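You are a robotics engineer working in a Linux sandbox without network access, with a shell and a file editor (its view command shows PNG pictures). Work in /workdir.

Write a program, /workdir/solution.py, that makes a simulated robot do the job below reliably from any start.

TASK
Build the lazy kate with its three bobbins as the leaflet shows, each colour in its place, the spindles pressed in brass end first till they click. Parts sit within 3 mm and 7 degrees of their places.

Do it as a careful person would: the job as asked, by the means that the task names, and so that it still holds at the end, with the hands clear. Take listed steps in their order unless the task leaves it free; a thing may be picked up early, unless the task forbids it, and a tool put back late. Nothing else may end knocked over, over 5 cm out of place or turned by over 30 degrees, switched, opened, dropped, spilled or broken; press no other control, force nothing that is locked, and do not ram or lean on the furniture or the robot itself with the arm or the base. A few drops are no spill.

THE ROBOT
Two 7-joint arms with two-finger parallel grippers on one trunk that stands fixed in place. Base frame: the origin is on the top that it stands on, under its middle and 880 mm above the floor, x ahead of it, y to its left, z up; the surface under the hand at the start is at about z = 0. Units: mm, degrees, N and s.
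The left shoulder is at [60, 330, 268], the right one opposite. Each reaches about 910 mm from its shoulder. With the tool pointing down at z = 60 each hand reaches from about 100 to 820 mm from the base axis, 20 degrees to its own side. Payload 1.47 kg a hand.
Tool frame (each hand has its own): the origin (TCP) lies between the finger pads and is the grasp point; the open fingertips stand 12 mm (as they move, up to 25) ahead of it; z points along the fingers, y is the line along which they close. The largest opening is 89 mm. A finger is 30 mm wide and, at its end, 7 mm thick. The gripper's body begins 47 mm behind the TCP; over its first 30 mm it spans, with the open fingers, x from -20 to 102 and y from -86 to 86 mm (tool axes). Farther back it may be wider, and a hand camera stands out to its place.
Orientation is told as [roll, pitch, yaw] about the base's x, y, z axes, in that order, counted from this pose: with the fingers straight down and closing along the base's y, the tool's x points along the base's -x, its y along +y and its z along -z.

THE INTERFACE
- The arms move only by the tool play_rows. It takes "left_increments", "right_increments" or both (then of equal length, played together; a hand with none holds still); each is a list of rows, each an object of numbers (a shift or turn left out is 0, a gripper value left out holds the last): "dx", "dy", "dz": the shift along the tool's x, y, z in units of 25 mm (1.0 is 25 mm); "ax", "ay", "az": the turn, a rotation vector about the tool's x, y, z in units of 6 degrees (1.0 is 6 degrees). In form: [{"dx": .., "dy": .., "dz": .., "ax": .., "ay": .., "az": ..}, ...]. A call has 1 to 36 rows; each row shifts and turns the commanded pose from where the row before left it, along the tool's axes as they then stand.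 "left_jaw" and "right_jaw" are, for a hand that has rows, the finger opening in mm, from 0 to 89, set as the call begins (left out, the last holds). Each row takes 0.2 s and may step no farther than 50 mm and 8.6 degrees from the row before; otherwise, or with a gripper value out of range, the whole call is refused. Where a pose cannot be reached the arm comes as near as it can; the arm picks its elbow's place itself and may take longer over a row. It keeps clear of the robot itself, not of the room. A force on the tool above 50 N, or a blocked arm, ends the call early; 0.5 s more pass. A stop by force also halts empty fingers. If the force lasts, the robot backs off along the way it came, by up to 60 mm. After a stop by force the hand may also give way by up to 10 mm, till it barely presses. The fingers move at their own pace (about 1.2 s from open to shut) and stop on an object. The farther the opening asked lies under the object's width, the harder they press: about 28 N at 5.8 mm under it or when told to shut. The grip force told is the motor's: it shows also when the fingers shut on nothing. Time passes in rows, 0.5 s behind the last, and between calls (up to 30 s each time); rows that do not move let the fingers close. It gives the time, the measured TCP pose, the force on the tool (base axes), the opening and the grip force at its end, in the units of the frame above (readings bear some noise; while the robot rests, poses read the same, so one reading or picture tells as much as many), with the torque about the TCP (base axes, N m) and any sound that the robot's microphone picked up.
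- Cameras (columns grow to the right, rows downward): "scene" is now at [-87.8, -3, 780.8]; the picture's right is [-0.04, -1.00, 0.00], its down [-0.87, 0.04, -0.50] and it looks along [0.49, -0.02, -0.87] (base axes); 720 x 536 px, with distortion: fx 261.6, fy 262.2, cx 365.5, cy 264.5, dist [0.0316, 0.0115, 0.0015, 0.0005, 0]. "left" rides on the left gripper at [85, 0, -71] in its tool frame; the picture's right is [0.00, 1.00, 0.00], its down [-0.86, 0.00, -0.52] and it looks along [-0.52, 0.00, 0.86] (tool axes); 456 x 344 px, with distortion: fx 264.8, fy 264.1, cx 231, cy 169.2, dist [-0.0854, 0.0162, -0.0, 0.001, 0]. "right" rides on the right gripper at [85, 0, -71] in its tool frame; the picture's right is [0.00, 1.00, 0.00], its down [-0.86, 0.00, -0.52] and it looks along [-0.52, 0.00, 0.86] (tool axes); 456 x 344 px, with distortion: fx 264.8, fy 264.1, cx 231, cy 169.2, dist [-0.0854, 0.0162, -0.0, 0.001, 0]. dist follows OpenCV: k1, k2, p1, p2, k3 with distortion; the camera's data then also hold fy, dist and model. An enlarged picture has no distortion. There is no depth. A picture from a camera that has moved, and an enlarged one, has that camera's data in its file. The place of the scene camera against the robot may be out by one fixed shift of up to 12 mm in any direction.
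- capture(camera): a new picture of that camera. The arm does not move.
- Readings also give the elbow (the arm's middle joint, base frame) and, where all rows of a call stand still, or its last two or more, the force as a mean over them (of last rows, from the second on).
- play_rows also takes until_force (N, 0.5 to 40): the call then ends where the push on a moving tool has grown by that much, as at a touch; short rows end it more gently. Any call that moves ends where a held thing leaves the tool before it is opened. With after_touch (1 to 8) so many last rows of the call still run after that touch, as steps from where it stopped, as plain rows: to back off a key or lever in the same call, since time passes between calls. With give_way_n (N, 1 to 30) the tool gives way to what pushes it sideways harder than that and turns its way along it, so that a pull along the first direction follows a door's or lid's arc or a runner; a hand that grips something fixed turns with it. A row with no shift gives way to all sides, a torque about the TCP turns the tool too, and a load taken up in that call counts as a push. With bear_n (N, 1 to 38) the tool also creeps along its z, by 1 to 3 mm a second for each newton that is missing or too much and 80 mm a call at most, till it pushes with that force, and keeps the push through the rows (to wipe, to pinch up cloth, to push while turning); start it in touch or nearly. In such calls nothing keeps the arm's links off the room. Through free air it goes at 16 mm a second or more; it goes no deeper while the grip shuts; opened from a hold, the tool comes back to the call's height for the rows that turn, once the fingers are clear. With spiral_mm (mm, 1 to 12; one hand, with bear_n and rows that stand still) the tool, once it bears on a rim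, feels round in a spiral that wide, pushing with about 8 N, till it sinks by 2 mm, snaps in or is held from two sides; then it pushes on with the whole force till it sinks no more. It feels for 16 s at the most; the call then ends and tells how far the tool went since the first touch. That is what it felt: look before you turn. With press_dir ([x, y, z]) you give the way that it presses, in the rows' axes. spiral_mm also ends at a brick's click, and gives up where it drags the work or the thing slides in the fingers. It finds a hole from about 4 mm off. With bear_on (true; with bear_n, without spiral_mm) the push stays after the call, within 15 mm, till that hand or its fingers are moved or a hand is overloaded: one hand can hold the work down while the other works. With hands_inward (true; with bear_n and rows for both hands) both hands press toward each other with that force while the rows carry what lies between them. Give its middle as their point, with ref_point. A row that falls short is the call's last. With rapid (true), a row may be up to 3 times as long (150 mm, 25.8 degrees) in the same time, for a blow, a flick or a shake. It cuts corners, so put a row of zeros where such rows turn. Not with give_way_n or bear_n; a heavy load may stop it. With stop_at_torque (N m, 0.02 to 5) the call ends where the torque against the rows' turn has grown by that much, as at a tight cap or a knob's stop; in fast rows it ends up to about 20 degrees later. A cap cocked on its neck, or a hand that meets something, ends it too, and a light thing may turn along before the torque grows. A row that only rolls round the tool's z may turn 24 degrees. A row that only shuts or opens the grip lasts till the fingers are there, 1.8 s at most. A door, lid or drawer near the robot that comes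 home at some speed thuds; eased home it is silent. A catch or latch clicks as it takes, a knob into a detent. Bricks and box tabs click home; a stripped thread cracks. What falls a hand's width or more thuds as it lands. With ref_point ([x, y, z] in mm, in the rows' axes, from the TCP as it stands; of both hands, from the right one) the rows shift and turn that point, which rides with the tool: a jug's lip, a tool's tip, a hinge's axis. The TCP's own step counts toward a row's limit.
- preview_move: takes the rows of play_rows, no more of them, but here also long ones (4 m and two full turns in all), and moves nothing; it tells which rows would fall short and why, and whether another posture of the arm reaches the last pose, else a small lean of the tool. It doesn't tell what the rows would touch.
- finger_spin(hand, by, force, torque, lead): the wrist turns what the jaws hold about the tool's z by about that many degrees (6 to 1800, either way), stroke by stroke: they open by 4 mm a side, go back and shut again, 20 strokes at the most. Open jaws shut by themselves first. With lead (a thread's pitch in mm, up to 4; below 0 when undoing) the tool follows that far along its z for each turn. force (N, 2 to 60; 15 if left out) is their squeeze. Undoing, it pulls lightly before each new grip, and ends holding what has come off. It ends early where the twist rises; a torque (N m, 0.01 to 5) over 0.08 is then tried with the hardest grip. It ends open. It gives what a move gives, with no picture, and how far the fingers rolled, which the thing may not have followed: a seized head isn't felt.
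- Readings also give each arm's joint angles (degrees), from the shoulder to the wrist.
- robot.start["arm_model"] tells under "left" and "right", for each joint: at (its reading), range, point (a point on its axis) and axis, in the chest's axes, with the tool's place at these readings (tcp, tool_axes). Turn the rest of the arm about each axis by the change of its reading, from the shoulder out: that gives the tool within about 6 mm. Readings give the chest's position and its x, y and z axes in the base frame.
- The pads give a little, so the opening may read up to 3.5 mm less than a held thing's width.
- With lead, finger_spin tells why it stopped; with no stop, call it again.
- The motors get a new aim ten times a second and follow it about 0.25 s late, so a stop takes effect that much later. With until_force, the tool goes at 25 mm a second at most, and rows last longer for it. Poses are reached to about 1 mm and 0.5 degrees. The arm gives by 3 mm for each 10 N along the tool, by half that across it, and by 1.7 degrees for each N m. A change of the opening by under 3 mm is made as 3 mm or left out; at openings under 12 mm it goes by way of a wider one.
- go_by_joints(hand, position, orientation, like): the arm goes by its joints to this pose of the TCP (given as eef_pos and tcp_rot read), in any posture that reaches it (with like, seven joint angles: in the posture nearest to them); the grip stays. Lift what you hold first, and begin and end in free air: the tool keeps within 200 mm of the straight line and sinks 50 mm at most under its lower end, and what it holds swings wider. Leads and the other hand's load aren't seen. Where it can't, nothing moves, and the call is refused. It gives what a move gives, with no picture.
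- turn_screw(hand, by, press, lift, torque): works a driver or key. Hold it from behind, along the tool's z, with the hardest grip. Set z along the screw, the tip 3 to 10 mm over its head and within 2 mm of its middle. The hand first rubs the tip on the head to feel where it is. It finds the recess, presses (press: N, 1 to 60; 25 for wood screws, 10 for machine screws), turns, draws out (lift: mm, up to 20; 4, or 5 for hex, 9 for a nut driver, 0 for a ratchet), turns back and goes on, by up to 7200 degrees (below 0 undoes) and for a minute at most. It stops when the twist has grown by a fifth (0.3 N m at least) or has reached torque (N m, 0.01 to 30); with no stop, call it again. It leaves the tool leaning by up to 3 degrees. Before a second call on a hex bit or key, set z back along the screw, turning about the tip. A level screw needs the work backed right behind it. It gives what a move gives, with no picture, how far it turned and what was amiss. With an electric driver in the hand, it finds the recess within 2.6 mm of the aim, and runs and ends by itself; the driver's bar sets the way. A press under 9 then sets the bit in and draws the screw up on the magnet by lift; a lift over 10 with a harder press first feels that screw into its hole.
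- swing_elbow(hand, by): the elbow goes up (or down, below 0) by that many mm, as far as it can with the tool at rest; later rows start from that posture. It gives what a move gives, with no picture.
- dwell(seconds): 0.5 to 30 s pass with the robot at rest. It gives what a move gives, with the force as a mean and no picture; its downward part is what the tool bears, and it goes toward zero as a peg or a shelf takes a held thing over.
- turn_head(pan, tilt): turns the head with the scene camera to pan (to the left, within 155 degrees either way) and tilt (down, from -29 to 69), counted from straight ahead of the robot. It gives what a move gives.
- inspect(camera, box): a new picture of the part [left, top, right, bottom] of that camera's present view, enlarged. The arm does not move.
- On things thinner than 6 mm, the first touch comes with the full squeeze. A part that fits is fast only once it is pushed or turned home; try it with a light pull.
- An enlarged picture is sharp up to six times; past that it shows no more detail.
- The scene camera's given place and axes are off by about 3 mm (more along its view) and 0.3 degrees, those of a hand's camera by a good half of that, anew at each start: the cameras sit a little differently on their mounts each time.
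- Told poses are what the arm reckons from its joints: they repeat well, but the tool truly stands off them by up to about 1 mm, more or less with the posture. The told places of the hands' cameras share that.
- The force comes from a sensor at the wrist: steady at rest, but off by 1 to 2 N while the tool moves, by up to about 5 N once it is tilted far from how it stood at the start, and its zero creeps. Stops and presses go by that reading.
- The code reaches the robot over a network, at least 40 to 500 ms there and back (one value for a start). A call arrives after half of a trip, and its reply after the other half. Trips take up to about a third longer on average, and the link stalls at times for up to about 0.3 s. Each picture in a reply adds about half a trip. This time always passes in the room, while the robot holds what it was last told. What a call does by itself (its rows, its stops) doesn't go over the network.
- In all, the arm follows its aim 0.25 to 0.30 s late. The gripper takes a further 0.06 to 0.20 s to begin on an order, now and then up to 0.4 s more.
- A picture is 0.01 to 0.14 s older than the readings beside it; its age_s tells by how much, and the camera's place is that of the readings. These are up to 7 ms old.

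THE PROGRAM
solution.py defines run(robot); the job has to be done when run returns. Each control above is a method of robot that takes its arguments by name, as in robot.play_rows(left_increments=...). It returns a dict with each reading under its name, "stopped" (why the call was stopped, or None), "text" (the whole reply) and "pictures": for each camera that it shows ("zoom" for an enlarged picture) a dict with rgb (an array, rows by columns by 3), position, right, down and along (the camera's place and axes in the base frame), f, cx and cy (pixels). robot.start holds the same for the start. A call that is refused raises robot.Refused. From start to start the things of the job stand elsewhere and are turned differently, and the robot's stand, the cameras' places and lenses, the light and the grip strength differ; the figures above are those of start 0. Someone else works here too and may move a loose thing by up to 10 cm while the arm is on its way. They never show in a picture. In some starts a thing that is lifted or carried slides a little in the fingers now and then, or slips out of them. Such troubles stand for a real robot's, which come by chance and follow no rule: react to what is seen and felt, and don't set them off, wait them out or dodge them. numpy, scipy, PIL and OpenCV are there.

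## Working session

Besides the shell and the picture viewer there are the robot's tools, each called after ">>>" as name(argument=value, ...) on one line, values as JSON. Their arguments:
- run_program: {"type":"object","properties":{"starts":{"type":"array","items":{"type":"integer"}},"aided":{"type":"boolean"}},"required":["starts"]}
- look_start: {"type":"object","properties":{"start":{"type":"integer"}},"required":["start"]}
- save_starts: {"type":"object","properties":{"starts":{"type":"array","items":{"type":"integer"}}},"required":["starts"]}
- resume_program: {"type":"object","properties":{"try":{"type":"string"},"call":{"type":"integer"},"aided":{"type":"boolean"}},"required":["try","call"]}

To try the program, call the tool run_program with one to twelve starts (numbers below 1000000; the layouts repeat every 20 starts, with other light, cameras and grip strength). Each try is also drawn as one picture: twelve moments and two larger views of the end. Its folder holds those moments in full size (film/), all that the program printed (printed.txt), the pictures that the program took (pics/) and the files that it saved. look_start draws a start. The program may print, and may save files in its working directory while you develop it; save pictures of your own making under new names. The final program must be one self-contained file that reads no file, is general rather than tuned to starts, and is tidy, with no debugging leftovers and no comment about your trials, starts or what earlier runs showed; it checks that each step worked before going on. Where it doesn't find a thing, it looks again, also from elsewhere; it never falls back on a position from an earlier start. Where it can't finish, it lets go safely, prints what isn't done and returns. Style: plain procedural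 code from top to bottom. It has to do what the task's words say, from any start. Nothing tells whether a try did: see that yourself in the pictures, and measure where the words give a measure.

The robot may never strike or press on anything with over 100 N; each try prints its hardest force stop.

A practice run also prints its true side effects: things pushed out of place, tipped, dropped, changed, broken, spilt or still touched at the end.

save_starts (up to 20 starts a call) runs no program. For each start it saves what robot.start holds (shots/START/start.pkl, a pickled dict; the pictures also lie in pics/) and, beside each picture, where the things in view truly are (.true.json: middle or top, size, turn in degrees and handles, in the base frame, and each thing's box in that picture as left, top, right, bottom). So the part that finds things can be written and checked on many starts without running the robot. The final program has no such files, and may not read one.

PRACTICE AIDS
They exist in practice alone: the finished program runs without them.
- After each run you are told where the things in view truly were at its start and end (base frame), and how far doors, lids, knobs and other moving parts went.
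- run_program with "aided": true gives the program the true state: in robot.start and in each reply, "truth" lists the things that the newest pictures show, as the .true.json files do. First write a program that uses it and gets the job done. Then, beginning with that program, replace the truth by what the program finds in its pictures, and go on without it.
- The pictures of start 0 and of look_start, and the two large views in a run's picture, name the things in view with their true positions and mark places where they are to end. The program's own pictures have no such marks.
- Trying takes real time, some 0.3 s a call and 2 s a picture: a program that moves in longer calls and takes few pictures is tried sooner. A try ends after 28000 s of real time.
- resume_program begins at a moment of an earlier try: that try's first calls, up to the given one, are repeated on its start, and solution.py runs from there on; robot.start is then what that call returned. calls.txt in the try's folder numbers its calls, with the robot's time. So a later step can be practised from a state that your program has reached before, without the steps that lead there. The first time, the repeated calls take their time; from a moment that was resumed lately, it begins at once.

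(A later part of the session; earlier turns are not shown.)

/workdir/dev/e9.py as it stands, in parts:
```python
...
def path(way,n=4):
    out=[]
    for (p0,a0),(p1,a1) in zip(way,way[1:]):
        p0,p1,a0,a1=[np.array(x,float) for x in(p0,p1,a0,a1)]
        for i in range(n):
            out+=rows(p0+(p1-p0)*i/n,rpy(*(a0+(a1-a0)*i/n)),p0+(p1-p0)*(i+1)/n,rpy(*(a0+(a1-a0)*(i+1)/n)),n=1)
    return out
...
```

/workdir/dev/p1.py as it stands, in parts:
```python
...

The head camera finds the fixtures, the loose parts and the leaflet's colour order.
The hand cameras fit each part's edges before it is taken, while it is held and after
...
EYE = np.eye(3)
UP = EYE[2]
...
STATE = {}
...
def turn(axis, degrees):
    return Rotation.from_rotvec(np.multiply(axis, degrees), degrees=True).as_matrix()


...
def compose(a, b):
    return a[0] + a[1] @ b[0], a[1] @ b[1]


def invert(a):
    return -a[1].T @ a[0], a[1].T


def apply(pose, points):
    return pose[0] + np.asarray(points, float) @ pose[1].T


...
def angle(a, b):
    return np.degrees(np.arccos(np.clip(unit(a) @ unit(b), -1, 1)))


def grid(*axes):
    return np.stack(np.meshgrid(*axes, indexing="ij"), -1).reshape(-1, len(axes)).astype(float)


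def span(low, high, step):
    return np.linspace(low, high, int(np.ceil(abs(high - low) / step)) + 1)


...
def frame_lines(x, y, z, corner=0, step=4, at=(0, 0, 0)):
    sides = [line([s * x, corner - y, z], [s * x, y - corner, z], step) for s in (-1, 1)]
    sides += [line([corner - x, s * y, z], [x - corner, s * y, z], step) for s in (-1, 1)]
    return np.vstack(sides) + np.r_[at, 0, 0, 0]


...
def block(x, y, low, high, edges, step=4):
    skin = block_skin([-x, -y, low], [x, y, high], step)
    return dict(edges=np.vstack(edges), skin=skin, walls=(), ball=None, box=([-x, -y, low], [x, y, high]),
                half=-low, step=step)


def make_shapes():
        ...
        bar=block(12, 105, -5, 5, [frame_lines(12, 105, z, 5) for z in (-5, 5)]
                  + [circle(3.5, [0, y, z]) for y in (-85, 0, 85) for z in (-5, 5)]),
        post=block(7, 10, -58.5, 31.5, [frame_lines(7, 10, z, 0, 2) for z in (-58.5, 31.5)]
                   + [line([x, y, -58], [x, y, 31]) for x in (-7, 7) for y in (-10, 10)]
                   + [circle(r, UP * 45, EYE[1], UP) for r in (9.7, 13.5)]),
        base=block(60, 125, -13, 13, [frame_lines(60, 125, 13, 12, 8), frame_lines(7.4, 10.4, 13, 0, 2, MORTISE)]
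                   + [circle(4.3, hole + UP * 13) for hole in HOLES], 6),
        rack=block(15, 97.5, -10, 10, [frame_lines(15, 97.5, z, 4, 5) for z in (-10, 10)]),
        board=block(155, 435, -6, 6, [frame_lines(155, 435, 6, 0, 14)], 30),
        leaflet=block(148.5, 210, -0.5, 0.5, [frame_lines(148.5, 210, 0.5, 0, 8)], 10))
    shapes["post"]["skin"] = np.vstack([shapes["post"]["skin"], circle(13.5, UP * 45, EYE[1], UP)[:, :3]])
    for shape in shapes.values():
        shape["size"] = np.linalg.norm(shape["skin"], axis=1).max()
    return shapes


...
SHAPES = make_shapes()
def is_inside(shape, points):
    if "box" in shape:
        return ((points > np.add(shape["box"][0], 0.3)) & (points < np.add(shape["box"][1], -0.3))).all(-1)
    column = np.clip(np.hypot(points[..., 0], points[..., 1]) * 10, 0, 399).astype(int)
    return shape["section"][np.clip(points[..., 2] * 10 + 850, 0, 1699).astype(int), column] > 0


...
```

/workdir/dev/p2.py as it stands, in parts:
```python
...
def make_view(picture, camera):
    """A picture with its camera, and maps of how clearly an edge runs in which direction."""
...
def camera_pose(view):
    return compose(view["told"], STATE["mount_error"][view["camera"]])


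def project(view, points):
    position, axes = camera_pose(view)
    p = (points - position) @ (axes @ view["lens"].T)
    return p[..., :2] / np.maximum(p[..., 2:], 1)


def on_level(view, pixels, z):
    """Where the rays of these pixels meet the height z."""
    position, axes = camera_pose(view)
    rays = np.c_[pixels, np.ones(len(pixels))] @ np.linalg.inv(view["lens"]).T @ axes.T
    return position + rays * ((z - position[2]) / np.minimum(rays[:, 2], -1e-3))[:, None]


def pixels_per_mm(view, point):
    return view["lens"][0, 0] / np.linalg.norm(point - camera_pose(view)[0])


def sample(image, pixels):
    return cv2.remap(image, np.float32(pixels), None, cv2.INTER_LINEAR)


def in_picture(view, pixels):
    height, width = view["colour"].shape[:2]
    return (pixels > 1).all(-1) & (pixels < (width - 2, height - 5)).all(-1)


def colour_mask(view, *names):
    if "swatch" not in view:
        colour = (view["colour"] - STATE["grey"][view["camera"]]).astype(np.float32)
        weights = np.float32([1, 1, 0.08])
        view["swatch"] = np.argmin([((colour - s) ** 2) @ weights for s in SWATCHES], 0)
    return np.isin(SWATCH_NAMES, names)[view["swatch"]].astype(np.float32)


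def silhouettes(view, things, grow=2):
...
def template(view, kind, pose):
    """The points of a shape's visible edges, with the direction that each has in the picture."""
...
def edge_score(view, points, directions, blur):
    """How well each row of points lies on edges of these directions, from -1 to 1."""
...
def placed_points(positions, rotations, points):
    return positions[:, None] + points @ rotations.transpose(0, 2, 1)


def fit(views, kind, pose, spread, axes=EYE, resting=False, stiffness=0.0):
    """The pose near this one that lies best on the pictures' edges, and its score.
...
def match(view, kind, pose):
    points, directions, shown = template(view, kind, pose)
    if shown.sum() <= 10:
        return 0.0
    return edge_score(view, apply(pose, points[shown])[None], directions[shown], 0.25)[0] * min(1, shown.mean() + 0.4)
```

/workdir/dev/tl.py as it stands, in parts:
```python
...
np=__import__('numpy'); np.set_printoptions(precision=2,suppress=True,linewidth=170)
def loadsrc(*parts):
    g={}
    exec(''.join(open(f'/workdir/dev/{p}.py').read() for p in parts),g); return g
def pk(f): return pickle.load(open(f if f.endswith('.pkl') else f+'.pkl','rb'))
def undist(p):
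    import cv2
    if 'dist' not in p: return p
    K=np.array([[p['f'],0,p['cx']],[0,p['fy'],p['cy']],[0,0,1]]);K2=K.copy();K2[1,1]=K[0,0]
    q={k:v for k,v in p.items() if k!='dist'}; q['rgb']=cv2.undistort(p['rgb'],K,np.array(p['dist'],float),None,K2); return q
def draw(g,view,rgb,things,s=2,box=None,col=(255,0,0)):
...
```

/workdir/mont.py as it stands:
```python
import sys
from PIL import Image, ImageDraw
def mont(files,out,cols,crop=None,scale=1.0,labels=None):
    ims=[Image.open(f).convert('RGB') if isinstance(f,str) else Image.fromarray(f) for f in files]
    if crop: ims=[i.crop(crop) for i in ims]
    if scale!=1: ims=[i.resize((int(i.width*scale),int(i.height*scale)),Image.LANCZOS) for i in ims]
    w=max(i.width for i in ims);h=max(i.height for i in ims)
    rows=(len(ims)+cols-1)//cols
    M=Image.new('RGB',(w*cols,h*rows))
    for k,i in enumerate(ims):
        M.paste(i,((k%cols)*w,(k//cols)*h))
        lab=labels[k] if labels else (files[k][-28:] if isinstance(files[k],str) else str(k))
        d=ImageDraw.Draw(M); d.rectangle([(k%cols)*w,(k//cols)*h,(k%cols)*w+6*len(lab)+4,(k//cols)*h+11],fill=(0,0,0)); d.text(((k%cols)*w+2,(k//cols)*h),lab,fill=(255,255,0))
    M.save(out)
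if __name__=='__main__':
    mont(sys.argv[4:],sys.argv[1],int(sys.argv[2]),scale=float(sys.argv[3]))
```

View /workdir/m1.png

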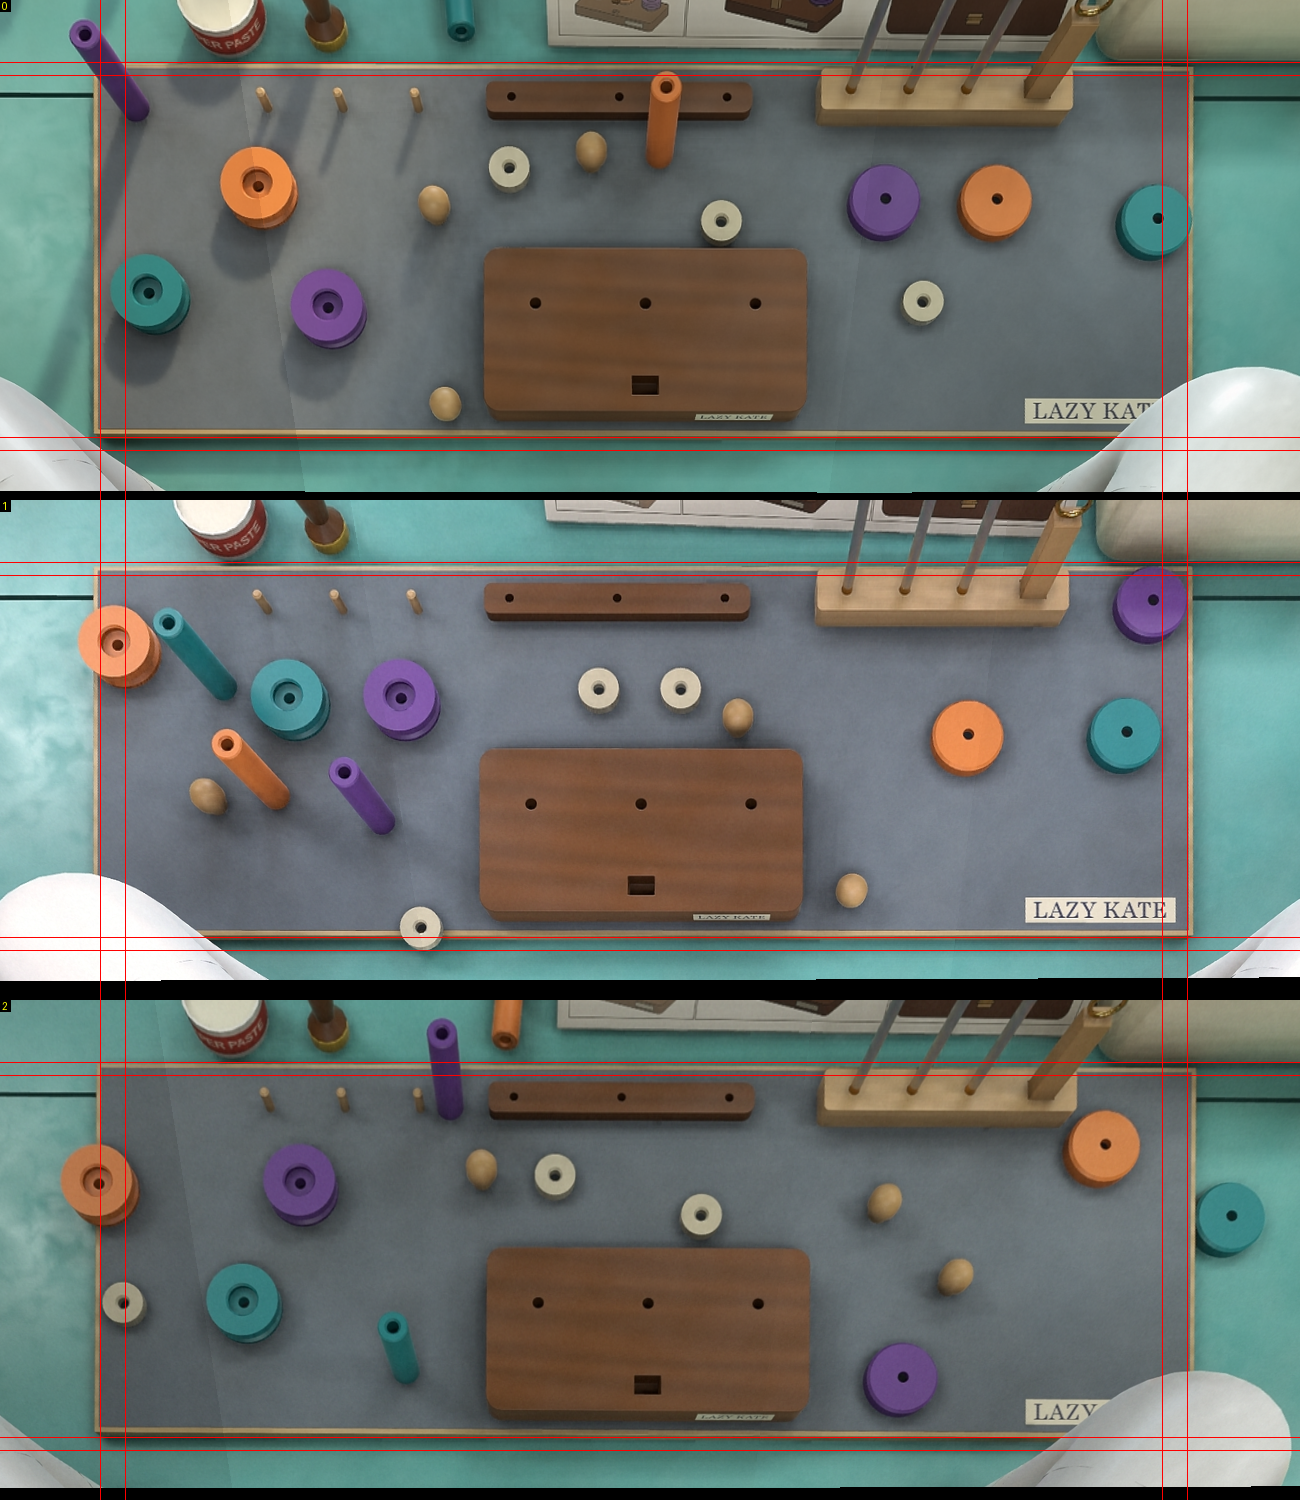

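```bash
cd /workdir
python3 - <<'EOF'
import sys; sys.path.insert(0,'dev')
from tl import *
r='runs/014_start41/'
for n in ['a_full','a_tile0','leaf','sp0_heldz','cal_left0']:
    d=pk(r+n); p=d['pic']; print(n,p['rgb'].shape,{k:(np.round(v,2).tolist() if not isinstance(v,str) else v) for k,v in p.items() if k!='rgb'})
print([k for k in d['state']]); print(d['state']['text'])
mont([r+n+'.png' for n in ['cal_right0','cal_right1','cal_right2','sp0_hover','sp0_held','pad0_held','core0_held','bar0_held','knob2_after']],'m1.png',3)
EOF
grep -h -i "snap\|heard" runs/014_start41/log.txt | head -3; grep -h "left the tool" -r runs/014_start4*/log.txt | head -2; grep -rh "fall short" runs/*/log.txt runs/*/printed.txt 2>/dev/null | head -3 | cut -c1-700
```

```text
a_full (536, 720, 3) {'position': [-84.9, 0.1, 783.6], 'right': [0.0, -1.0, 0.0], 'down': [-0.85, -0.0, -0.53], 'along': [0.53, 0.0, -0.85], 'f': 294.6, 'cx': 365.5, 'cy': 264.5, 'fy': 295.2, 'dist': [0.03, 0.01, 0.0, 0.0, 0.0], 'model': 'radial', 'age_s': 0.1}
a_tile0 (540, 720, 3) {'position': [-84.9, 0.1, 783.6], 'right': [0.0, -1.0, 0.0], 'down': [-0.85, -0.0, -0.53], 'along': [0.53, 0.0, -0.85], 'f': 1143.7, 'cx': 960.7, 'cy': 203.0, 'age_s': 0.08}
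leaf (540, 720, 3) {'position': [-84.9, 0.1, 783.6], 'right': [0.0, -1.0, 0.0], 'down': [-0.85, -0.0, -0.53], 'along': [0.53, 0.0, -0.85], 'f': 1055.4, 'cx': 160.4, 'cy': 506.1, 'age_s': 0.09}
sp0_heldz (347, 456, 3) {'position': [264.9, 135.1, 226.2], 'right': [1.0, 0.0, 0.0], 'down': [0.0, -0.86, 0.52], 'along': [0.0, -0.52, -0.86], 'f': 1539.3, 'cx': 227.9, 'cy': 335.7, 'age_s': 0.1}
cal_left0 (344, 456, 3) {'position': [171.0, -34.8, 241.6], 'right': [-0.0, 1.0, 0.0], 'down': [0.86, -0.0, 0.52], 'along': [0.52, 0.0, -0.86], 'f': 264.8, 'cx': 231.0, 'cy': 169.2, 'fy': 264.1, 'dist': [-0.09, 0.02, -0.0, 0.0, 0.0], 'model': 'radial', 'age_s': 0.08}
['stopped', 'text', 't', 'left_eef_pos', 'left_tcp_rot', 'left_contact_force', 'left_moment', 'left_width', 'left_grip_force', 'left_joint angles', 'left_elbow', 'right_eef_pos', 'right_tcp_rot', 'right_contact_force', 'right_moment', 'right_width', 'right_grip_force', 'right_joint angles', 'right_elbow', "left joints allow a turn about the tool's z of", 'chest position', 'chest axes', 'head pan, tilt', 'truth']
t: 12.7
left_eef_pos: [255.7, -34.4, 171.4]
left_tcp_rot: [0.0, -0.1, 0.0]
left_contact_force: [-0.5, -0.1, 0.4]
left_moment: [0.02, -0.07, -0.01]
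left_width: 88.8
left_grip_force: 0.2
left_joint angles: [65.1, -6.5, -3.2, 134.0, -0.6, 52.5, -117.8]
left_elbow: [71.0, 314.0, 565.0]
right_eef_pos: [330.3, -398.9, 340.2]
right_tcp_rot: [0.1, 0.0, -0.1]
right_contact_force: [0.2, 0.0, -0.3]
right_moment: [0.0, 0.02, 0.0]
right_width: 88.8
right_grip_force: 0.1
right_joint angles: [58.6, -61.5, -38.5, 128.9, -34.2, 103.6, -151.1]
right_elbow: [-35.9, -549.9, 443.9]
left joints allow a turn about the tool's z of: [60.0, -290.0]
chest position: [-0.0, -0.0, 267.9]
chest axes: [[1.0, 0.0, 0.0], [0.0, 1.0, 0.0], [0.0, 0.0, 1.0]]
head pan, tilt: [0.1, 58.1]
#73 t=133.3 right p=[267.1, -118.0, 131.3] r=[0.3, 1.2, -90.1] F=[-4.7, -3.7, 16.5] M=[0.08, 0.1, 0.05] w=8.1 g=27.8 st= err [1.4 1.2 9.3] ['heard: snap']
#34 t=56.2 right p=[286.1, 18.8, 305.3] r=[0.0, -0.1, -90.0] F=[0.0, 0.3, 0.2] M=[-0.05, 0.0, 0.0] w=0.0 g=18.1 st= (right hand): the held thing left the tool err [ 21.1 -31.6   0.3] ['heard: thud']
left hand would fall short: row 1 (row 1: joint 4 at its end (1 is at the shoulder); short by 16.0 mm and 15.0 degrees; another posture of the arm reaches the last pose)
right hand would fall short: row 2 (row 2: joint 2, 4 at its end (1 is at the shoulder); short by 16.0 mm and 0.0 degrees; another posture of the arm reaches the last pose) 1.6614000797271729 ['stopped', 'text', 'right hand would fall short', 'pictures']
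V down=left psi=0 right hand would fall short: row 4, 5, 6 (row 4: the arm is stretched; short by 49.0 mm and 5.0 degrees; another posture of the arm reaches the last pose)
```

View /workdir/m1.png

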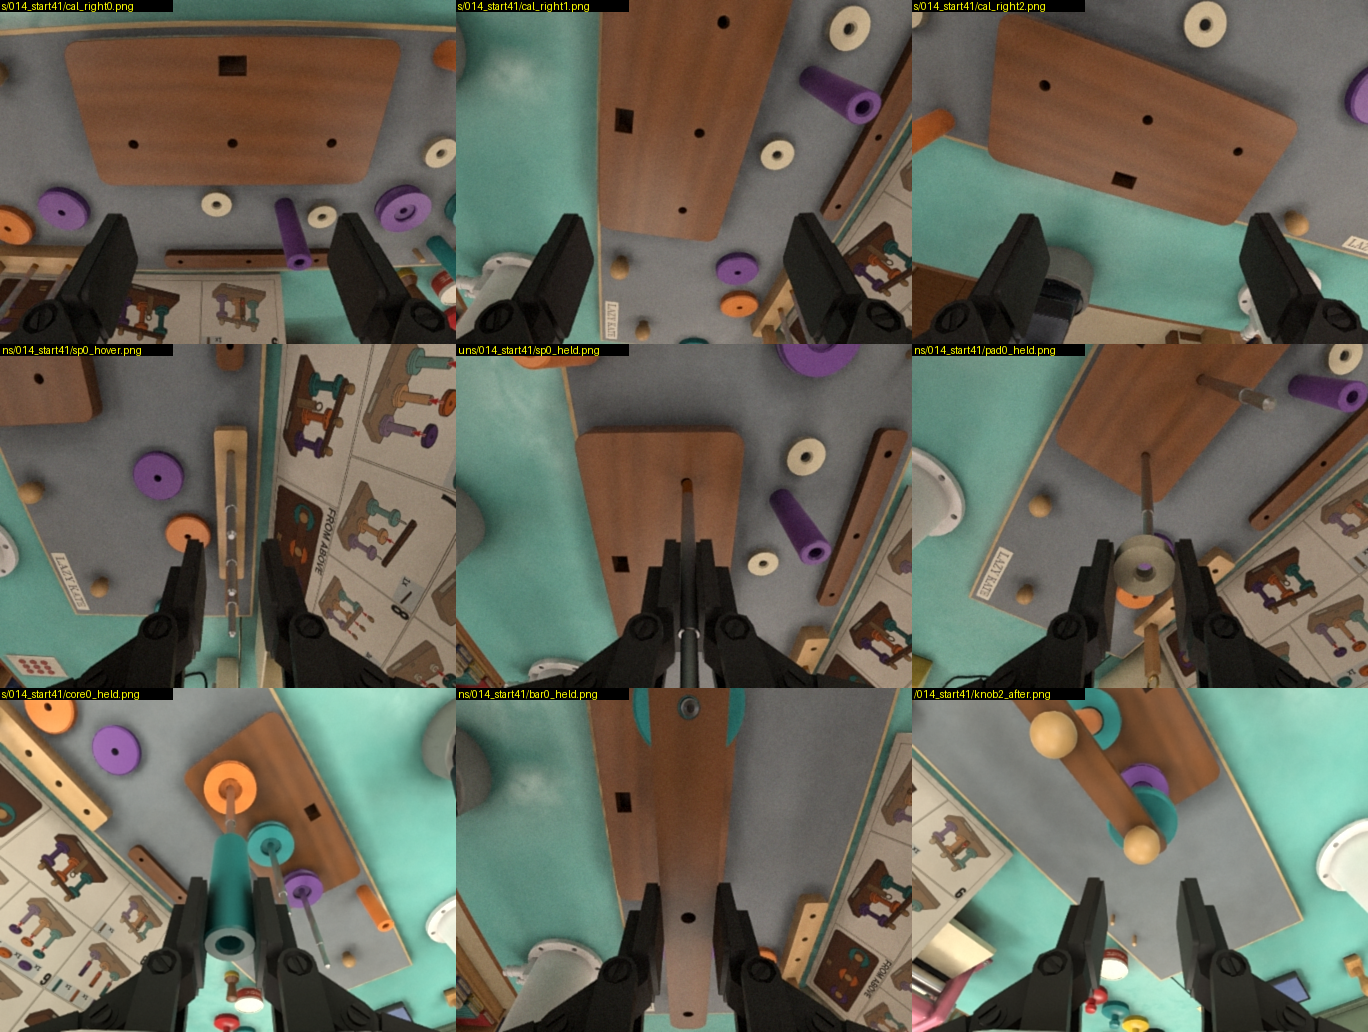

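```bash
cd /workdir && python3 - <<'EOF'
import re
s=open('dev/p1.py').read()
s=s.replace("board=block(155, 435, -6, 6, [frame_lines(155, 435, 6, 0, 14)], 30)","board=block(149, 439, -6, 6, [frame_lines(149, 439, 6, 0, 14)], 30)")
open('dev/p1.py','w').write(s)
s=open('dev/p2.py').read()
s=s.replace('''    return compose(view["told"], STATE["mount_error"][view["camera"]])
''','''    position, axes = compose(view["told"], STATE["mount_error"][view["camera"]])
    return position + STATE["bias"][view["camera"]], axes
''')
s=s.replace('''def colour_mask(view, *names):''','''def set_grey(view):
    """Takes the grey of the board, which fills most of the room before the robot, as the camera's neutral colour."""
    pixels = grid(*[range(0, size, 4) for size in view["colour"].shape[1::-1]])
    colour = view["colour"][pixels[:, 1].astype(int), pixels[:, 0].astype(int)]
    near = (abs(on_level(view, pixels, 0)[:, :2] - (330, 0)) < (170, 450)).all(1) & (colour[:, 2] > 3.8)
    STATE["grey"][view["camera"]] = np.median(colour[near & (abs(colour[:, :2] - (-0.04, 0)) < 0.2).all(1)], 0)


def colour_mask(view, *names):''')
open('dev/p2.py','w').write(s)
EOF
cat > dev/p3.py <<'EOF'


# ---------------------------------------------------------------- the room as a map of heights
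# A thing is a dict with its kind, colour and pose.

CELL = 2
CORNER = np.array([-100, -900])
CELLS = (500, 900)
BOARD_TOP = 12


def all_things():
    """Everything known that stands on the board or the table."""
    return [thing for kind, thing in STATE["fixtures"].items() if kind != "board"] + STATE["built"] + STATE["loose"]


def cells_of(points):
    index = ((points[..., :2] - CORNER) / CELL + 0.5).astype(int)
    return np.clip(index[..., 0], 0, CELLS[0] - 1), np.clip(index[..., 1], 0, CELLS[1] - 1)


def spread_out(heights, by):
    disc = cv2.getStructuringElement(cv2.MORPH_ELLIPSE, (2 * int(abs(by) / CELL) + 1,) * 2)
    return cv2.dilate(heights, disc) if by > 0 else cv2.erode(heights, disc)


def height_map(things):
    heights = np.zeros(CELLS, np.float32)
    for thing in things:
        points = apply(thing["pose"], SHAPES[thing["kind"]]["skin"])
        layer, outline = np.zeros(CELLS, np.float32), np.zeros(CELLS, np.uint8)
        index = cells_of(points)
        np.maximum.at(layer, index, points[:, 2])
        cv2.fillPoly(outline, [cv2.convexHull(np.c_[index[1], index[0]].astype(np.int32))], 1)
        size = int(SHAPES[thing["kind"]]["step"] / CELL) + 3 | 1
        heights = np.maximum(heights, cv2.dilate(layer, np.ones((size, size), np.uint8)) * outline)
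    return heights


def lay_floor():
    """The heights that loose parts can lie on."""
    tops = [thing for kind, thing in STATE["fixtures"].items() if kind != "leaflet"]
    STATE["floor"] = spread_out(height_map(tops), -2)


def resting_height(kind, positions, rotations):
    skin = SHAPES[kind]["skin"]
    points = placed_points(positions * (1, 1, 0), rotations, skin[::len(skin) // 160 * 2 + 1])
    return (STATE["floor"][cells_of(points)] - points[..., 2]).max(1)


def edging(view):
    """The board's wooden edging in a picture."""
    band = np.zeros(view["colour"].shape[:2], np.uint8)
    if "board" in STATE["fixtures"]:
        pose = STATE["fixtures"]["board"]["pose"]
        for points in (apply(pose, SHAPES["board"]["edges"][:, :3] - UP * depth) for depth in (0, 9)):
            outline = cv2.convexHull(np.clip(project(view, points), -3000, 3000).astype(np.int32))
            cv2.polylines(band, [outline], True, 1, int(14 * pixels_per_mm(view, pose[0])) + 1)
    return band > 0


def map_clutter(views):
    """How high unknown things may stand on each spot: up to where the ground shows behind them."""
    spots = np.c_[grid(range(CELLS[0]), range(CELLS[1])) * CELL + CORNER, STATE["floor"].ravel()]
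    heights = np.full(len(spots), np.inf)
    for view in views:
        strange = (colour_mask(view, "board", "table") == 0) & ~silhouettes(view, all_things(), 3) & ~edging(view)
        strange = cv2.morphologyEx(np.float32(strange), cv2.MORPH_OPEN, np.ones((3, 3)))
        strange = cv2.morphologyEx(strange, cv2.MORPH_CLOSE, np.ones((7, 7)))
        index = np.flatnonzero(in_picture(view, project(view, spots)))
        own = np.full(len(spots), np.inf)
        for rise in range(0, 150, 5):
            own[index] = rise
            u, v = np.clip(project(view, spots[index] + UP * rise), 0, np.array(strange.shape[::-1]) - 1).astype(int).T
            index = index[strange[v, u] > 0]
        heights = np.minimum(heights, own)
    heights = np.where(np.isfinite(heights) & (heights > 10), spots[:, 2] + heights - 5, 0)
    STATE["clutter"] = heights.reshape(CELLS).astype(np.float32)


# ---------------------------------------------------------------- finding things

def attitudes(tilts, headings, spins=(0,)):
    """Rotations that lean a shape by each tilt toward each heading."""
    return [turn(UP, heading) @ turn(EYE[1], tilt) @ turn(UP, spin)
            for tilt in tilts for heading in headings for spin in spins]


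def around(step, end=360):
    return range(0, end, step)


KNOB_TILT = 75  # of a knob that lies on its ball and neck
SQUARE = attitudes([0], range(-15, 16, 3))
FLAT = attitudes([0], [0]) + attitudes([22], around(45))
STEEP = attitudes([45], around(30)) + attitudes([68, 90], around(20))
OVERTURNED = attitudes([135, 158], around(30)) + attitudes([112], around(20))
WORK_AREA = np.array([[70, -720], [640, 720]])
# For each kind: its colours (None: its own), its usual and its rarer ways of lying, the step of
# the search, and how far its middle may be from the nearest spot of its colour.
LOOKS = dict(
    base=(["walnut"], SQUARE, [], 6, 0),
    board=(["board"], SQUARE, [], 12, 0),
    rack=(["wood"], SQUARE, [], 5, 6),
    leaflet=(["paper", "board", "cream"], attitudes([-59], range(-15, 16, 3)), [], 8, 30),
    spindle=(["brass", "wood", "orange"], attitudes([90], around(3)), attitudes([75, 105], around(3)), 3, 3),
    pad=(["cream", "paper"], FLAT, STEEP, 2.5, 6),
    pulley=(None, FLAT + attitudes([180], [0]), STEEP + OVERTURNED, 3, 6),
    core=(None, FLAT[:1] + attitudes([90], around(8, 180)), attitudes([45, 70], around(10)), 3, 3),
    disc=(None, FLAT + attitudes([180], [0]), STEEP + OVERTURNED, 3, 6),
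    bar=(["walnut"], attitudes([0], around(3, 180)), attitudes([10, 25], around(4), [90]), 4, 5),
    knob=(["wood"], FLAT[:1] + attitudes([KNOB_TILT], around(30)), [], 2.5, 0),
    post=(["wood"], attitudes([90], around(6), (0, 90)),
          attitudes([0], around(20, 180)) + attitudes([72, 108], around(8)), 4, 3))


def colour_points(kind):
    """Points of a shape that show its colour."""
    skin = SHAPES[kind]["skin"]
    skin = skin[skin[:, 2] < dict(spindle=-59, post=31).get(kind, np.inf)]
    middle = skin.mean(0)
    return middle + 0.85 * (skin[::len(skin) // 80 * 2 + 1] - middle)


def colour_share(mask, view, points):
    pixels = project(view, points)
    return sample(mask, pixels).sum(-1) / np.maximum(in_picture(view, pixels).sum(-1), 0.6 * points.shape[1])


def quality(view, thing):
    """How well a thing shows in a picture where it is believed to be, from 0 to about 1."""
    if thing.get("racked"):
        return match(view, thing["kind"], thing["pose"])
    mask = colour_mask(view, *(LOOKS[thing["kind"]][0] or [thing["colour"]]))
    share = colour_share(mask, view, apply(thing["pose"], colour_points(thing["kind"]))[None])[0]
    return match(view, thing["kind"], thing["pose"]) * min(1, 0.2 + share / 0.7)


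def rough_guesses(view, kind, colour, known, rotations, area=WORK_AREA):
    """Tries the kind in each rotation on every unexplained spot of its colour; the best come first."""
    names, _, _, step, reach = LOOKS[kind]
    mask = colour_mask(view, *(names or [colour]))
    scale = pixels_per_mm(view, on_level(view, np.array([mask.shape[::-1]]) / 2, 0)[0])
    spots = mask * ~silhouettes(view, known, 1) * ~(edging(view) & (names is not None))
    spots = cv2.morphologyEx(spots, cv2.MORPH_OPEN, np.ones((int(3 * scale) + 1,) * 2))
    spots = cv2.dilate(spots, np.ones((int(2 * reach * scale) + 1,) * 2))
    pixels = grid(*[np.arange(0, size, step * scale) for size in mask.shape[::-1]])
    pixels = pixels[spots[pixels[:, 1].astype(int), pixels[:, 0].astype(int)] > 0]
    ground = on_level(view, pixels, 130 if kind == "leaflet" else 20)[:, :2]
    inside = ((ground > area[0]) & (ground < area[1])).all(1)
    pixels, patches = pixels[inside], (ground[inside] // (30 * step)) @ (1000, 1)
    tinted, guesses = colour_points(kind), []
    for patch in np.unique(patches):
        seeds = pixels[patches == patch]
        for rotation in rotations:
            anchor = rotation @ tinted.mean(0)
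            positions = on_level(view, seeds, 20) - anchor
            for _ in range(2):
                positions[:, 2] = resting_height(kind, positions, rotation[None])
                positions = on_level(view, seeds, positions[:, 2] + anchor[2]) - anchor
            share = colour_share(mask, view, placed_points(positions, rotation[None], tinted))
            if share.max() < 0.35:
                continue
            keep = np.argsort(-share)[:np.clip((share > share.max() - 0.25).sum(), 1, 300)]
            points, directions, shown = template(view, kind, (positions[keep[0]], rotation))
            if shown.sum() > 10:
                points = placed_points(positions[keep], rotation[None], points)
                score = edge_score(view, points, directions, 0.6 * step) * np.minimum(1, 0.2 + share[keep] / 0.7)
                guesses.append((score.max(), (positions[keep[score.argmax()]], rotation)))
    return sorted(guesses, key=lambda guess: -guess[0])


def is_level(kind, rotation):
    """Whether a thing stands or lies as it would on a flat top."""
    if "box" in SHAPES[kind]:
        return abs(rotation[2]).max() > 0.9999
    return min(abs(angle(rotation[:, 2], UP) - tilt) for tilt in (0, KNOB_TILT if kind == "knob" else 90, 180)) < 0.5


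def settle(view, thing, slack):
    """A thing fitted on what it lies on: as on a flat top or, if that fits clearly better, leaning."""
    kind, pose = thing["kind"], thing["pose"]
    size = SHAPES[kind]["size"]
    swing = 0 if abs(pose[1][2, 2]) > 0.9999 and "box" not in SHAPES[kind] else 60 * slack / size
    options = []
    if is_level(kind, pose[1]):
        pose, _ = fit([view], kind, pose, [slack, slack, 0, 0, 0, swing], resting=True)
        options.append(dict(thing, pose=pose, quality=quality(view, dict(thing, pose=pose))))
    if not options or 0.15 < options[0]["quality"] < 0.6:
        lean = min(300 / size, 8)
        pose, _ = fit([view], kind, pose, [slack, slack, 0, lean, lean, swing], resting=True)
        options.append(dict(thing, pose=pose, quality=quality(view, dict(thing, pose=pose)) - 0.06))
    return max(options, key=lambda option: option["quality"])


def candidates(view, kind, colour, known, count, rare=False, area=WORK_AREA):
    """The best guesses for so many things of a kind, each fitted."""
    tried = []
    for score, pose in rough_guesses(view, kind, colour, known, LOOKS[kind][2 if rare else 1], area):
        near = [other for other in tried if np.linalg.norm(other[0] - pose[0]) < 25]
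        if score > 0.12 and len(near) < 3 and len(tried) < 3 + 3 * count:
            tried.append(pose)
    return [settle(view, dict(kind=kind, colour=colour, pose=pose), 0.7 * LOOKS[kind][3]) for pose in tried]


def overlap(a, b):
    """Whether two things would take up the same room."""
    if np.linalg.norm(a["pose"][0] - b["pose"][0]) > SHAPES[a["kind"]]["size"] + SHAPES[b["kind"]]["size"]:
        return False
    return any(is_inside(SHAPES[one["kind"]], apply(compose(invert(one["pose"]), other["pose"]),
                                                    0.8 * SHAPES[other["kind"]]["skin"])).mean() > 0.1
               for one, other in ((a, b), (b, a)))


def missing_parts():
    """The (kind, colour) pairs of the parts that are neither built in nor known to lie somewhere."""
    missing = list(STATE["parts"])
    for thing in STATE["built"] + STATE["loose"]:
        missing.remove((thing["kind"], thing["colour"]))
    return missing


def find_parts(views, area=WORK_AREA):
    """Adds to the loose parts those of the missing ones that the pictures show."""
    for rare, least in ((False, 0.45), (False, 0.3), (True, 0.3)):
        found, missing = [], missing_parts()
        for kind, colour in sorted(set(missing), key=str):
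            alike = ["leaflet"] + dict(bar=[] if rare else ["base"]).get(kind, ["rack"])
            known = STATE["built"] + STATE["loose"] + STATE["mistaken"] + [STATE["fixtures"][name] for name in alike]
            for view in views:
                found += candidates(view, kind, colour, known, missing.count((kind, colour)), rare, area)
        for thing in sorted(found, key=lambda one: -one["quality"]):
            if thing["quality"] > least and (thing["kind"], thing["colour"]) in missing_parts():
                if not any(overlap(thing, other) for other in all_things() + STATE["mistaken"]):
                    STATE["loose"].append(thing)


def find_racked(views):
    """Adds those of the missing spindles, and the post, that stand in the rack."""
    rack = STATE["fixtures"]["rack"]["pose"]
    for kind in ("post", "spindle"):
        slots = apply(rack, [[0, y, SHAPES[kind]["half"] - 6] for y in span(-90, 90, 1.5)])
        scores = np.zeros((len(views), len(slots)))
        for row, view in zip(scores, views):
            for part in np.array_split(np.arange(len(slots)), 6):
                points, directions, _ = template(view, kind, (slots[part].mean(0), rack[1]))
                row[part] = edge_score(view, placed_points(slots[part], rack[1][None], points), directions, 1)
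        for _ in range(missing_parts().count((kind, None))):
            for thing in STATE["loose"] + STATE["mistaken"]:
                scores[:, np.linalg.norm(slots - thing["pose"][0], axis=1) < 36] = -1
            view, slot = np.unravel_index(scores.argmax(), scores.shape)
            pose, score = fit([views[view]], kind, (slots[slot], rack[1]), [0.7, 1, 0, 0.5, 0, 0], rack[1], stiffness=0.005)
            if score > 0.25:
                STATE["loose"].append(dict(kind=kind, colour=None, pose=pose, quality=score, racked=True))


def find_fixtures(view):
    """Finds the base, the board under it, the rack and the leaflet behind them; tells whether all are there."""
    fixtures = STATE["fixtures"] = {}
    STATE["floor"] = np.full(CELLS, BOARD_TOP, np.float32)
    area = WORK_AREA
    for kind in ("base", "board", "rack", "leaflet"):
        step, found = LOOKS[kind][3], []
        if kind == "board":
            base = fixtures["base"]["pose"]
            guesses = [(apply(base, [x, 0, -19]), base[1]) for x in (60, 75, 90)]
        else:
            guesses = [pose for _, pose in rough_guesses(view, kind, None, all_things(), LOOKS[kind][1], area)[:4]]
        for pose in guesses:
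            spread = np.array([step, step, 0, 0, 2 * (kind == "leaflet"), 1.5])
            pose, _ = fit([view], kind, pose, spread, resting=kind == "leaflet")
            pose, _ = fit([view], kind, pose, spread / 4, resting=kind == "leaflet")
            found.append(dict(kind=kind, colour=None, pose=pose))
        fixtures[kind] = max(found, key=lambda thing: quality(view, thing), default=None)
        if not found or quality(view, fixtures[kind]) < 0.15:
            return False
        if kind == "rack":
            lay_floor()
            area = fixtures["board"]["pose"][0][:2] + np.array([[170, -450], [350, 450]])
    return True


def colour_order(view):
    """The bobbins' colours from left to right in the leaflet's picture of the finished kate."""
    panel = grid(span(-140, -72, 1), span(-45, 85, 1), [0.5])
    pixels = project(view, apply(STATE["fixtures"]["leaflet"]["pose"], panel))[None]
    weights = {colour: sample(colour_mask(view, colour), pixels)[0] for colour in ("teal", "orange", "purple")}
    if min(weight.sum() for weight in weights.values()) < 15:
        return None
    return sorted(weights, key=lambda colour: -np.median(panel[weights[colour] > 0.5, 1]))
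EOF
cat > dev/t2.py <<'EOF'
from tl import *
g=loadsrc('p1','p2','p3'); globals().update(g)
PARTS=[(k,None) for k in ['spindle','pad','knob']*3+['bar','post']]+[(k,c) for k in('pulley','core','disc') for c in('teal','orange','purple')]
def fresh():
    STATE.update(mount_error={c:(np.zeros(3),EYE) for c in('left','right','scene')},bias={c:np.zeros(3) for c in('left','right','scene')},grey={},built=[],loose=[],mistaken=[],fixtures={},parts=PARTS)
def desc(f): return (f['kind'],f['colour'],f['pose'][0].round().astype(int).tolist(),int(angle(f['pose'][1][:,2],UP)),round(float(f.get('quality',0)),2))
if __name__=='__main__':
  ims=[]
  for run in ['011_start0/','011_start26/','011_start27/','014_start41/a_','014_start42/a_','014_start43/a_']:
    fresh()
    p=undist(pk('runs/'+run+'full')['pic']); v=make_view(p,'scene')
    t=time.time(); set_grey(v); ok=find_fixtures(v)
    print(run,ok,round(time.time()-t,1),[(f['kind'],f['pose'][0].round(1).tolist(),Rotation.from_matrix(f['pose'][1]).as_euler('xyz',degrees=True).round(1).tolist()[1:],round(float(quality(v,f)),2)) for f in STATE['fixtures'].values()])
    lp=pk('runs/'+run.split('/')[0]+'/leaf')['pic']; lv=make_view(lp,'scene')
    print(colour_order(lv))
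    ims.append(draw(g,v,p['rgb'],STATE['fixtures'].values(),2)[230:670,400:1080])
  mont(ims,'m1.png',2,scale=.8)
EOF
python3 dev/t2.py
```

```text
011_start0/ True 2.2 [('base', [252.0, -37.1, 25.0], [0.0, -0.2], 0.6), ('board', [325.1, -37.3, 6.0], [0.0, -0.4], 0.66), ('rack', [442.1, -271.1, 22.0], [0.0, -0.1], 0.69), ('leaflet', [572.6, -171.0, 136.4], [-66.2, -0.0], 0.48)]
['teal', 'orange', 'purple']
011_start26/ True 2.2 [('base', [240.5, 60.4, 25.0], [0.0, 0.1], 0.61), ('board', [314.0, 60.1, 6.0], [0.0, -0.1], 0.67), ('rack', [430.3, -173.1, 22.0], [0.0, 0.1], 0.66), ('leaflet', [568.7, -71.9, 131.0], [-61.7, -2.2], 0.51)]
['teal', 'orange', 'purple']
011_start27/ True 2.2 [('base', [250.3, -126.5, 25.0], [0.0, 0.2], 0.61), ('board', [323.2, -125.1, 6.0], [0.0, -0.1], 0.53), ('rack', [438.0, -358.4, 22.0], [0.0, -0.1], 0.69), ('leaflet', [564.9, -268.7, 131.5], [-53.9, -1.7], 0.46)]
['teal', 'orange', 'purple']
014_start41/a_ True 2.2 [('base', [231.1, -32.3, 25.0], [0.0, 0.3], 0.62), ('board', [304.0, -34.0, 6.0], [0.0, 0.3], 0.63), ('rack', [420.9, -264.4, 22.0], [0.0, 0.1], 0.58), ('leaflet', [552.2, -173.0, 134.2], [-64.0, 0.4], 0.5)]
['teal', 'orange', 'purple']
014_start42/a_ True 2.3 [('base', [232.9, -29.0, 25.0], [0.0, 0.2], 0.62), ('board', [306.0, -27.7, 6.0], [0.0, 0.1], 0.68), ('rack', [421.5, -261.4, 22.0], [0.0, 0.1], 0.59), ('leaflet', [551.4, -170.5, 134.7], [-64.7, 0.2], 0.51)]
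['teal', 'orange', 'purple']
014_start43/a_ True 2.4 [('base', [247.7, -96.5, 25.0], [0.0, -0.1], 0.61), ('board', [321.0, -98.2, 6.0], [0.0, -0.3], 0.63), ('rack', [435.1, -331.7, 22.0], [0.0, 0.1], 0.66), ('leaflet', [570.4, -236.6, 132.6], [-62.7, -0.9], 0.53)]
['teal', 'orange', 'purple']
```

View /workdir/m1.png

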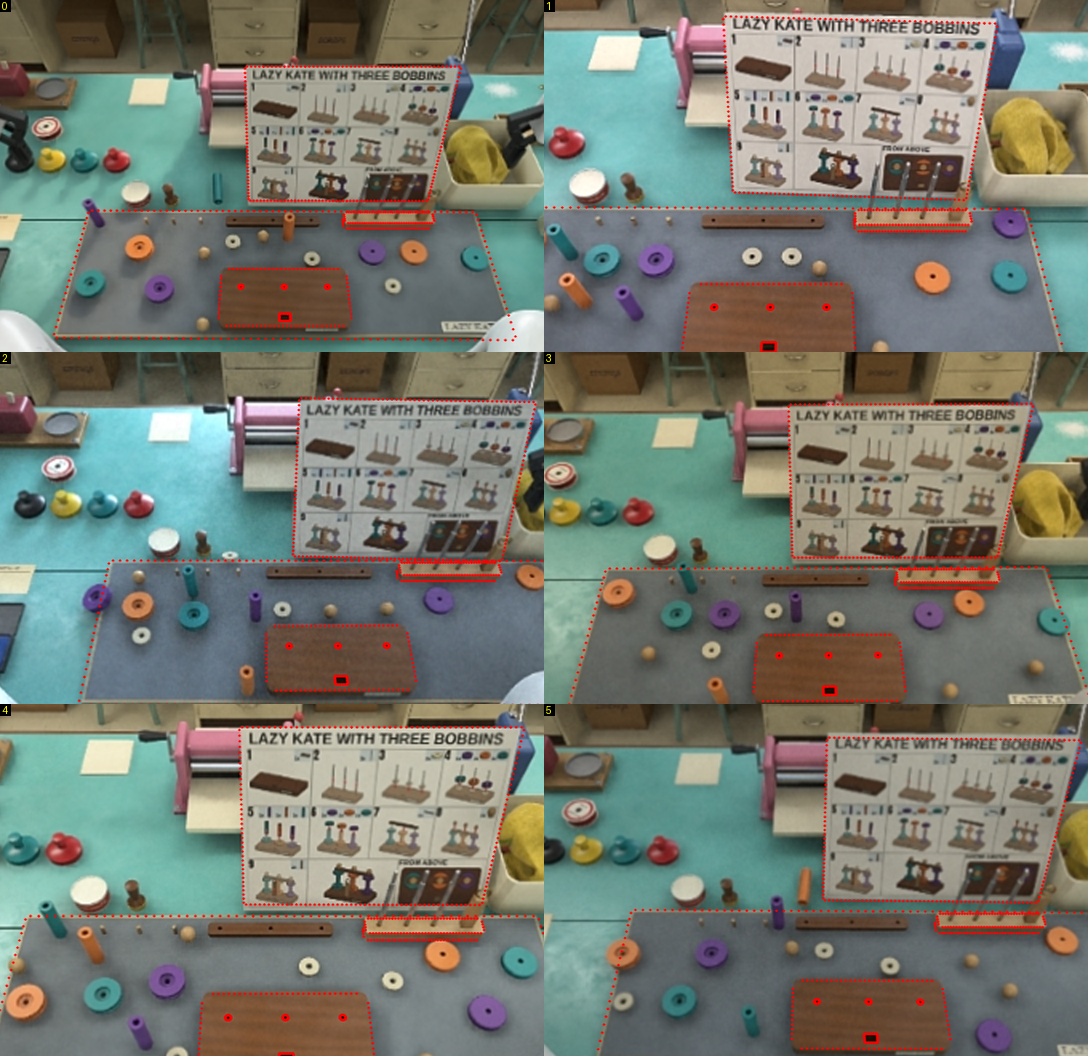

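```bash
cd /workdir && cat > dev/t4.py <<'EOF'
from t2 import *
NAME={'felt brake pad':'pad','bobbin pulley':'pulley','bobbin core':'core','bobbin end disc':'disc','spindle knob':'knob','top bar':'bar'}
RUNS=[('011_start0/',0),('011_start26/',100),('011_start27/',-100),('014_start41/a_',0),('014_start42/a_',0),('014_start43/a_',-50),('014_start44/a_',0)]
def prepare(run,off):
    fresh()
    p=undist(pk('runs/'+run+'full')['pic']); v=make_view(p,'scene'); set_grey(v); find_fixtures(v)
    STATE['bias']['scene']=np.array([245,-34.6+off,25])-STATE['fixtures']['base']['pose'][0]; find_fixtures(v)
    P=[pk('runs/'+run+f'tile{i}')['pic'] for i in range(3)]
    return P,[make_view(p,'scene') for p in P]
if __name__=='__main__':
  ims=[]
  for run,off in RUNS[int(sys.argv[1]):int(sys.argv[2])]:
    P,V=prepare(run,off)
    lv=make_view(pk('runs/'+run.split('/')[0]+'/leaf')['pic'],'scene'); L=STATE['fixtures']['leaflet']['pose']
    for lean in (55,60,65,70):
        R=turn(UP,Rotation.from_matrix(L[1]).as_euler('xyz',degrees=True)[2])@turn(EYE[1],-lean)
        pose,s=fit([lv],'leaflet',(L[0],R),[10,4,0,0,0,1],resting=True); print(lean,pose[0].round(),round(s,2),end=' | ')
    t=time.time(); find_racked(V); t1=time.time(); find_parts(V); t2=time.time(); map_clutter(V)
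    print('\n',run,round(t1-t,1),round(t2-t1,1),round(time.time()-t2,1),'missing',missing_parts())
    T=pk('runs/'+run+'full')['truth'] or []
    for f in STATE['loose']:
        c=[t for t in T if NAME.get(t['name'])==f['kind']]
        e=min([(np.linalg.norm(t['centre']-f['pose'][0]),t['tilt']) for t in c],default=(0,0))
        if e[0]>4 or f['quality']<.5 or abs(e[1]-angle(f['pose'][1][:,2],UP))>5: print('   ',desc(f),np.round(e,1))
    ims+=[draw(g,v,p['rgb'],STATE['loose'],1) for v,p in zip(V,P)]
  mont(ims,'m1.png',3,scale=.7)
EOF
python3 dev/t4.py 0 3
```

```text
55 [ 579. -169.  122.] 0.42 | 60 [ 570. -169.  129.] 0.45 | 65 [ 565. -170.  135.] 0.45 | 70 [ 564. -169.  140.] 0.34 | 
 011_start0/ 0.1 26.8 0.2 missing []
    ('post', None, [434, -340, 75], 0, 0.33) [0 0]
    ('spindle', None, [435, -196, 94], 0, 0.39) [0 0]
    ('spindle', None, [435, -241, 94], 0, 0.43) [0 0]
    ('spindle', None, [435, -286, 94], 0, 0.42) [0 0]
    ('pulley', 'purple', [268, 212, 20], 179, 0.65) [1.9 0. ]
55 [595. -66. 122.] 0.35 | 60 [578. -69. 129.] 0.49 | 65 [581. -67. 135.] 0.41 | 70 [579. -73. 140.] 0.31 | 
 011_start26/ 0.1 20.2 0.1 missing []
    ('post', None, [434, -239, 74], 0, 0.36) [0 0]
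    ('spindle', None, [434, -139, 94], 0, 0.47) [0 0]
    ('spindle', None, [434, -184, 94], 0, 0.47) [0 0]
    ('spindle', None, [435, -95, 94], 0, 0.42) [0 0]
55 [ 551. -279.  134.] 0.36 | 60 [ 558. -279.  129.] 0.45 | 65 [ 558. -279.  135.] 0.5 | 70 [ 556. -278.  140.] 0.4 | 
 011_start27/ 0.1 25.0 0.1 missing []
    ('post', None, [432, -437, 75], 0, 0.31) [0 0]
    ('spindle', None, [431, -381, 94], 0, 0.47) [0 0]
    ('spindle', None, [431, -337, 94], 0, 0.46) [0 0]
    ('spindle', None, [431, -293, 94], 0, 0.43) [0 0]
    ('disc', 'orange', [421, -528, 18], 0, 0.64) [5.5 0. ]
    ('disc', 'teal', [331, -562, 18], 0, 0.53) [5.6 0. ]
    ('pulley', 'purple', [374, 310, 18], 21, 0.44) [ 4.4 21. ]
```

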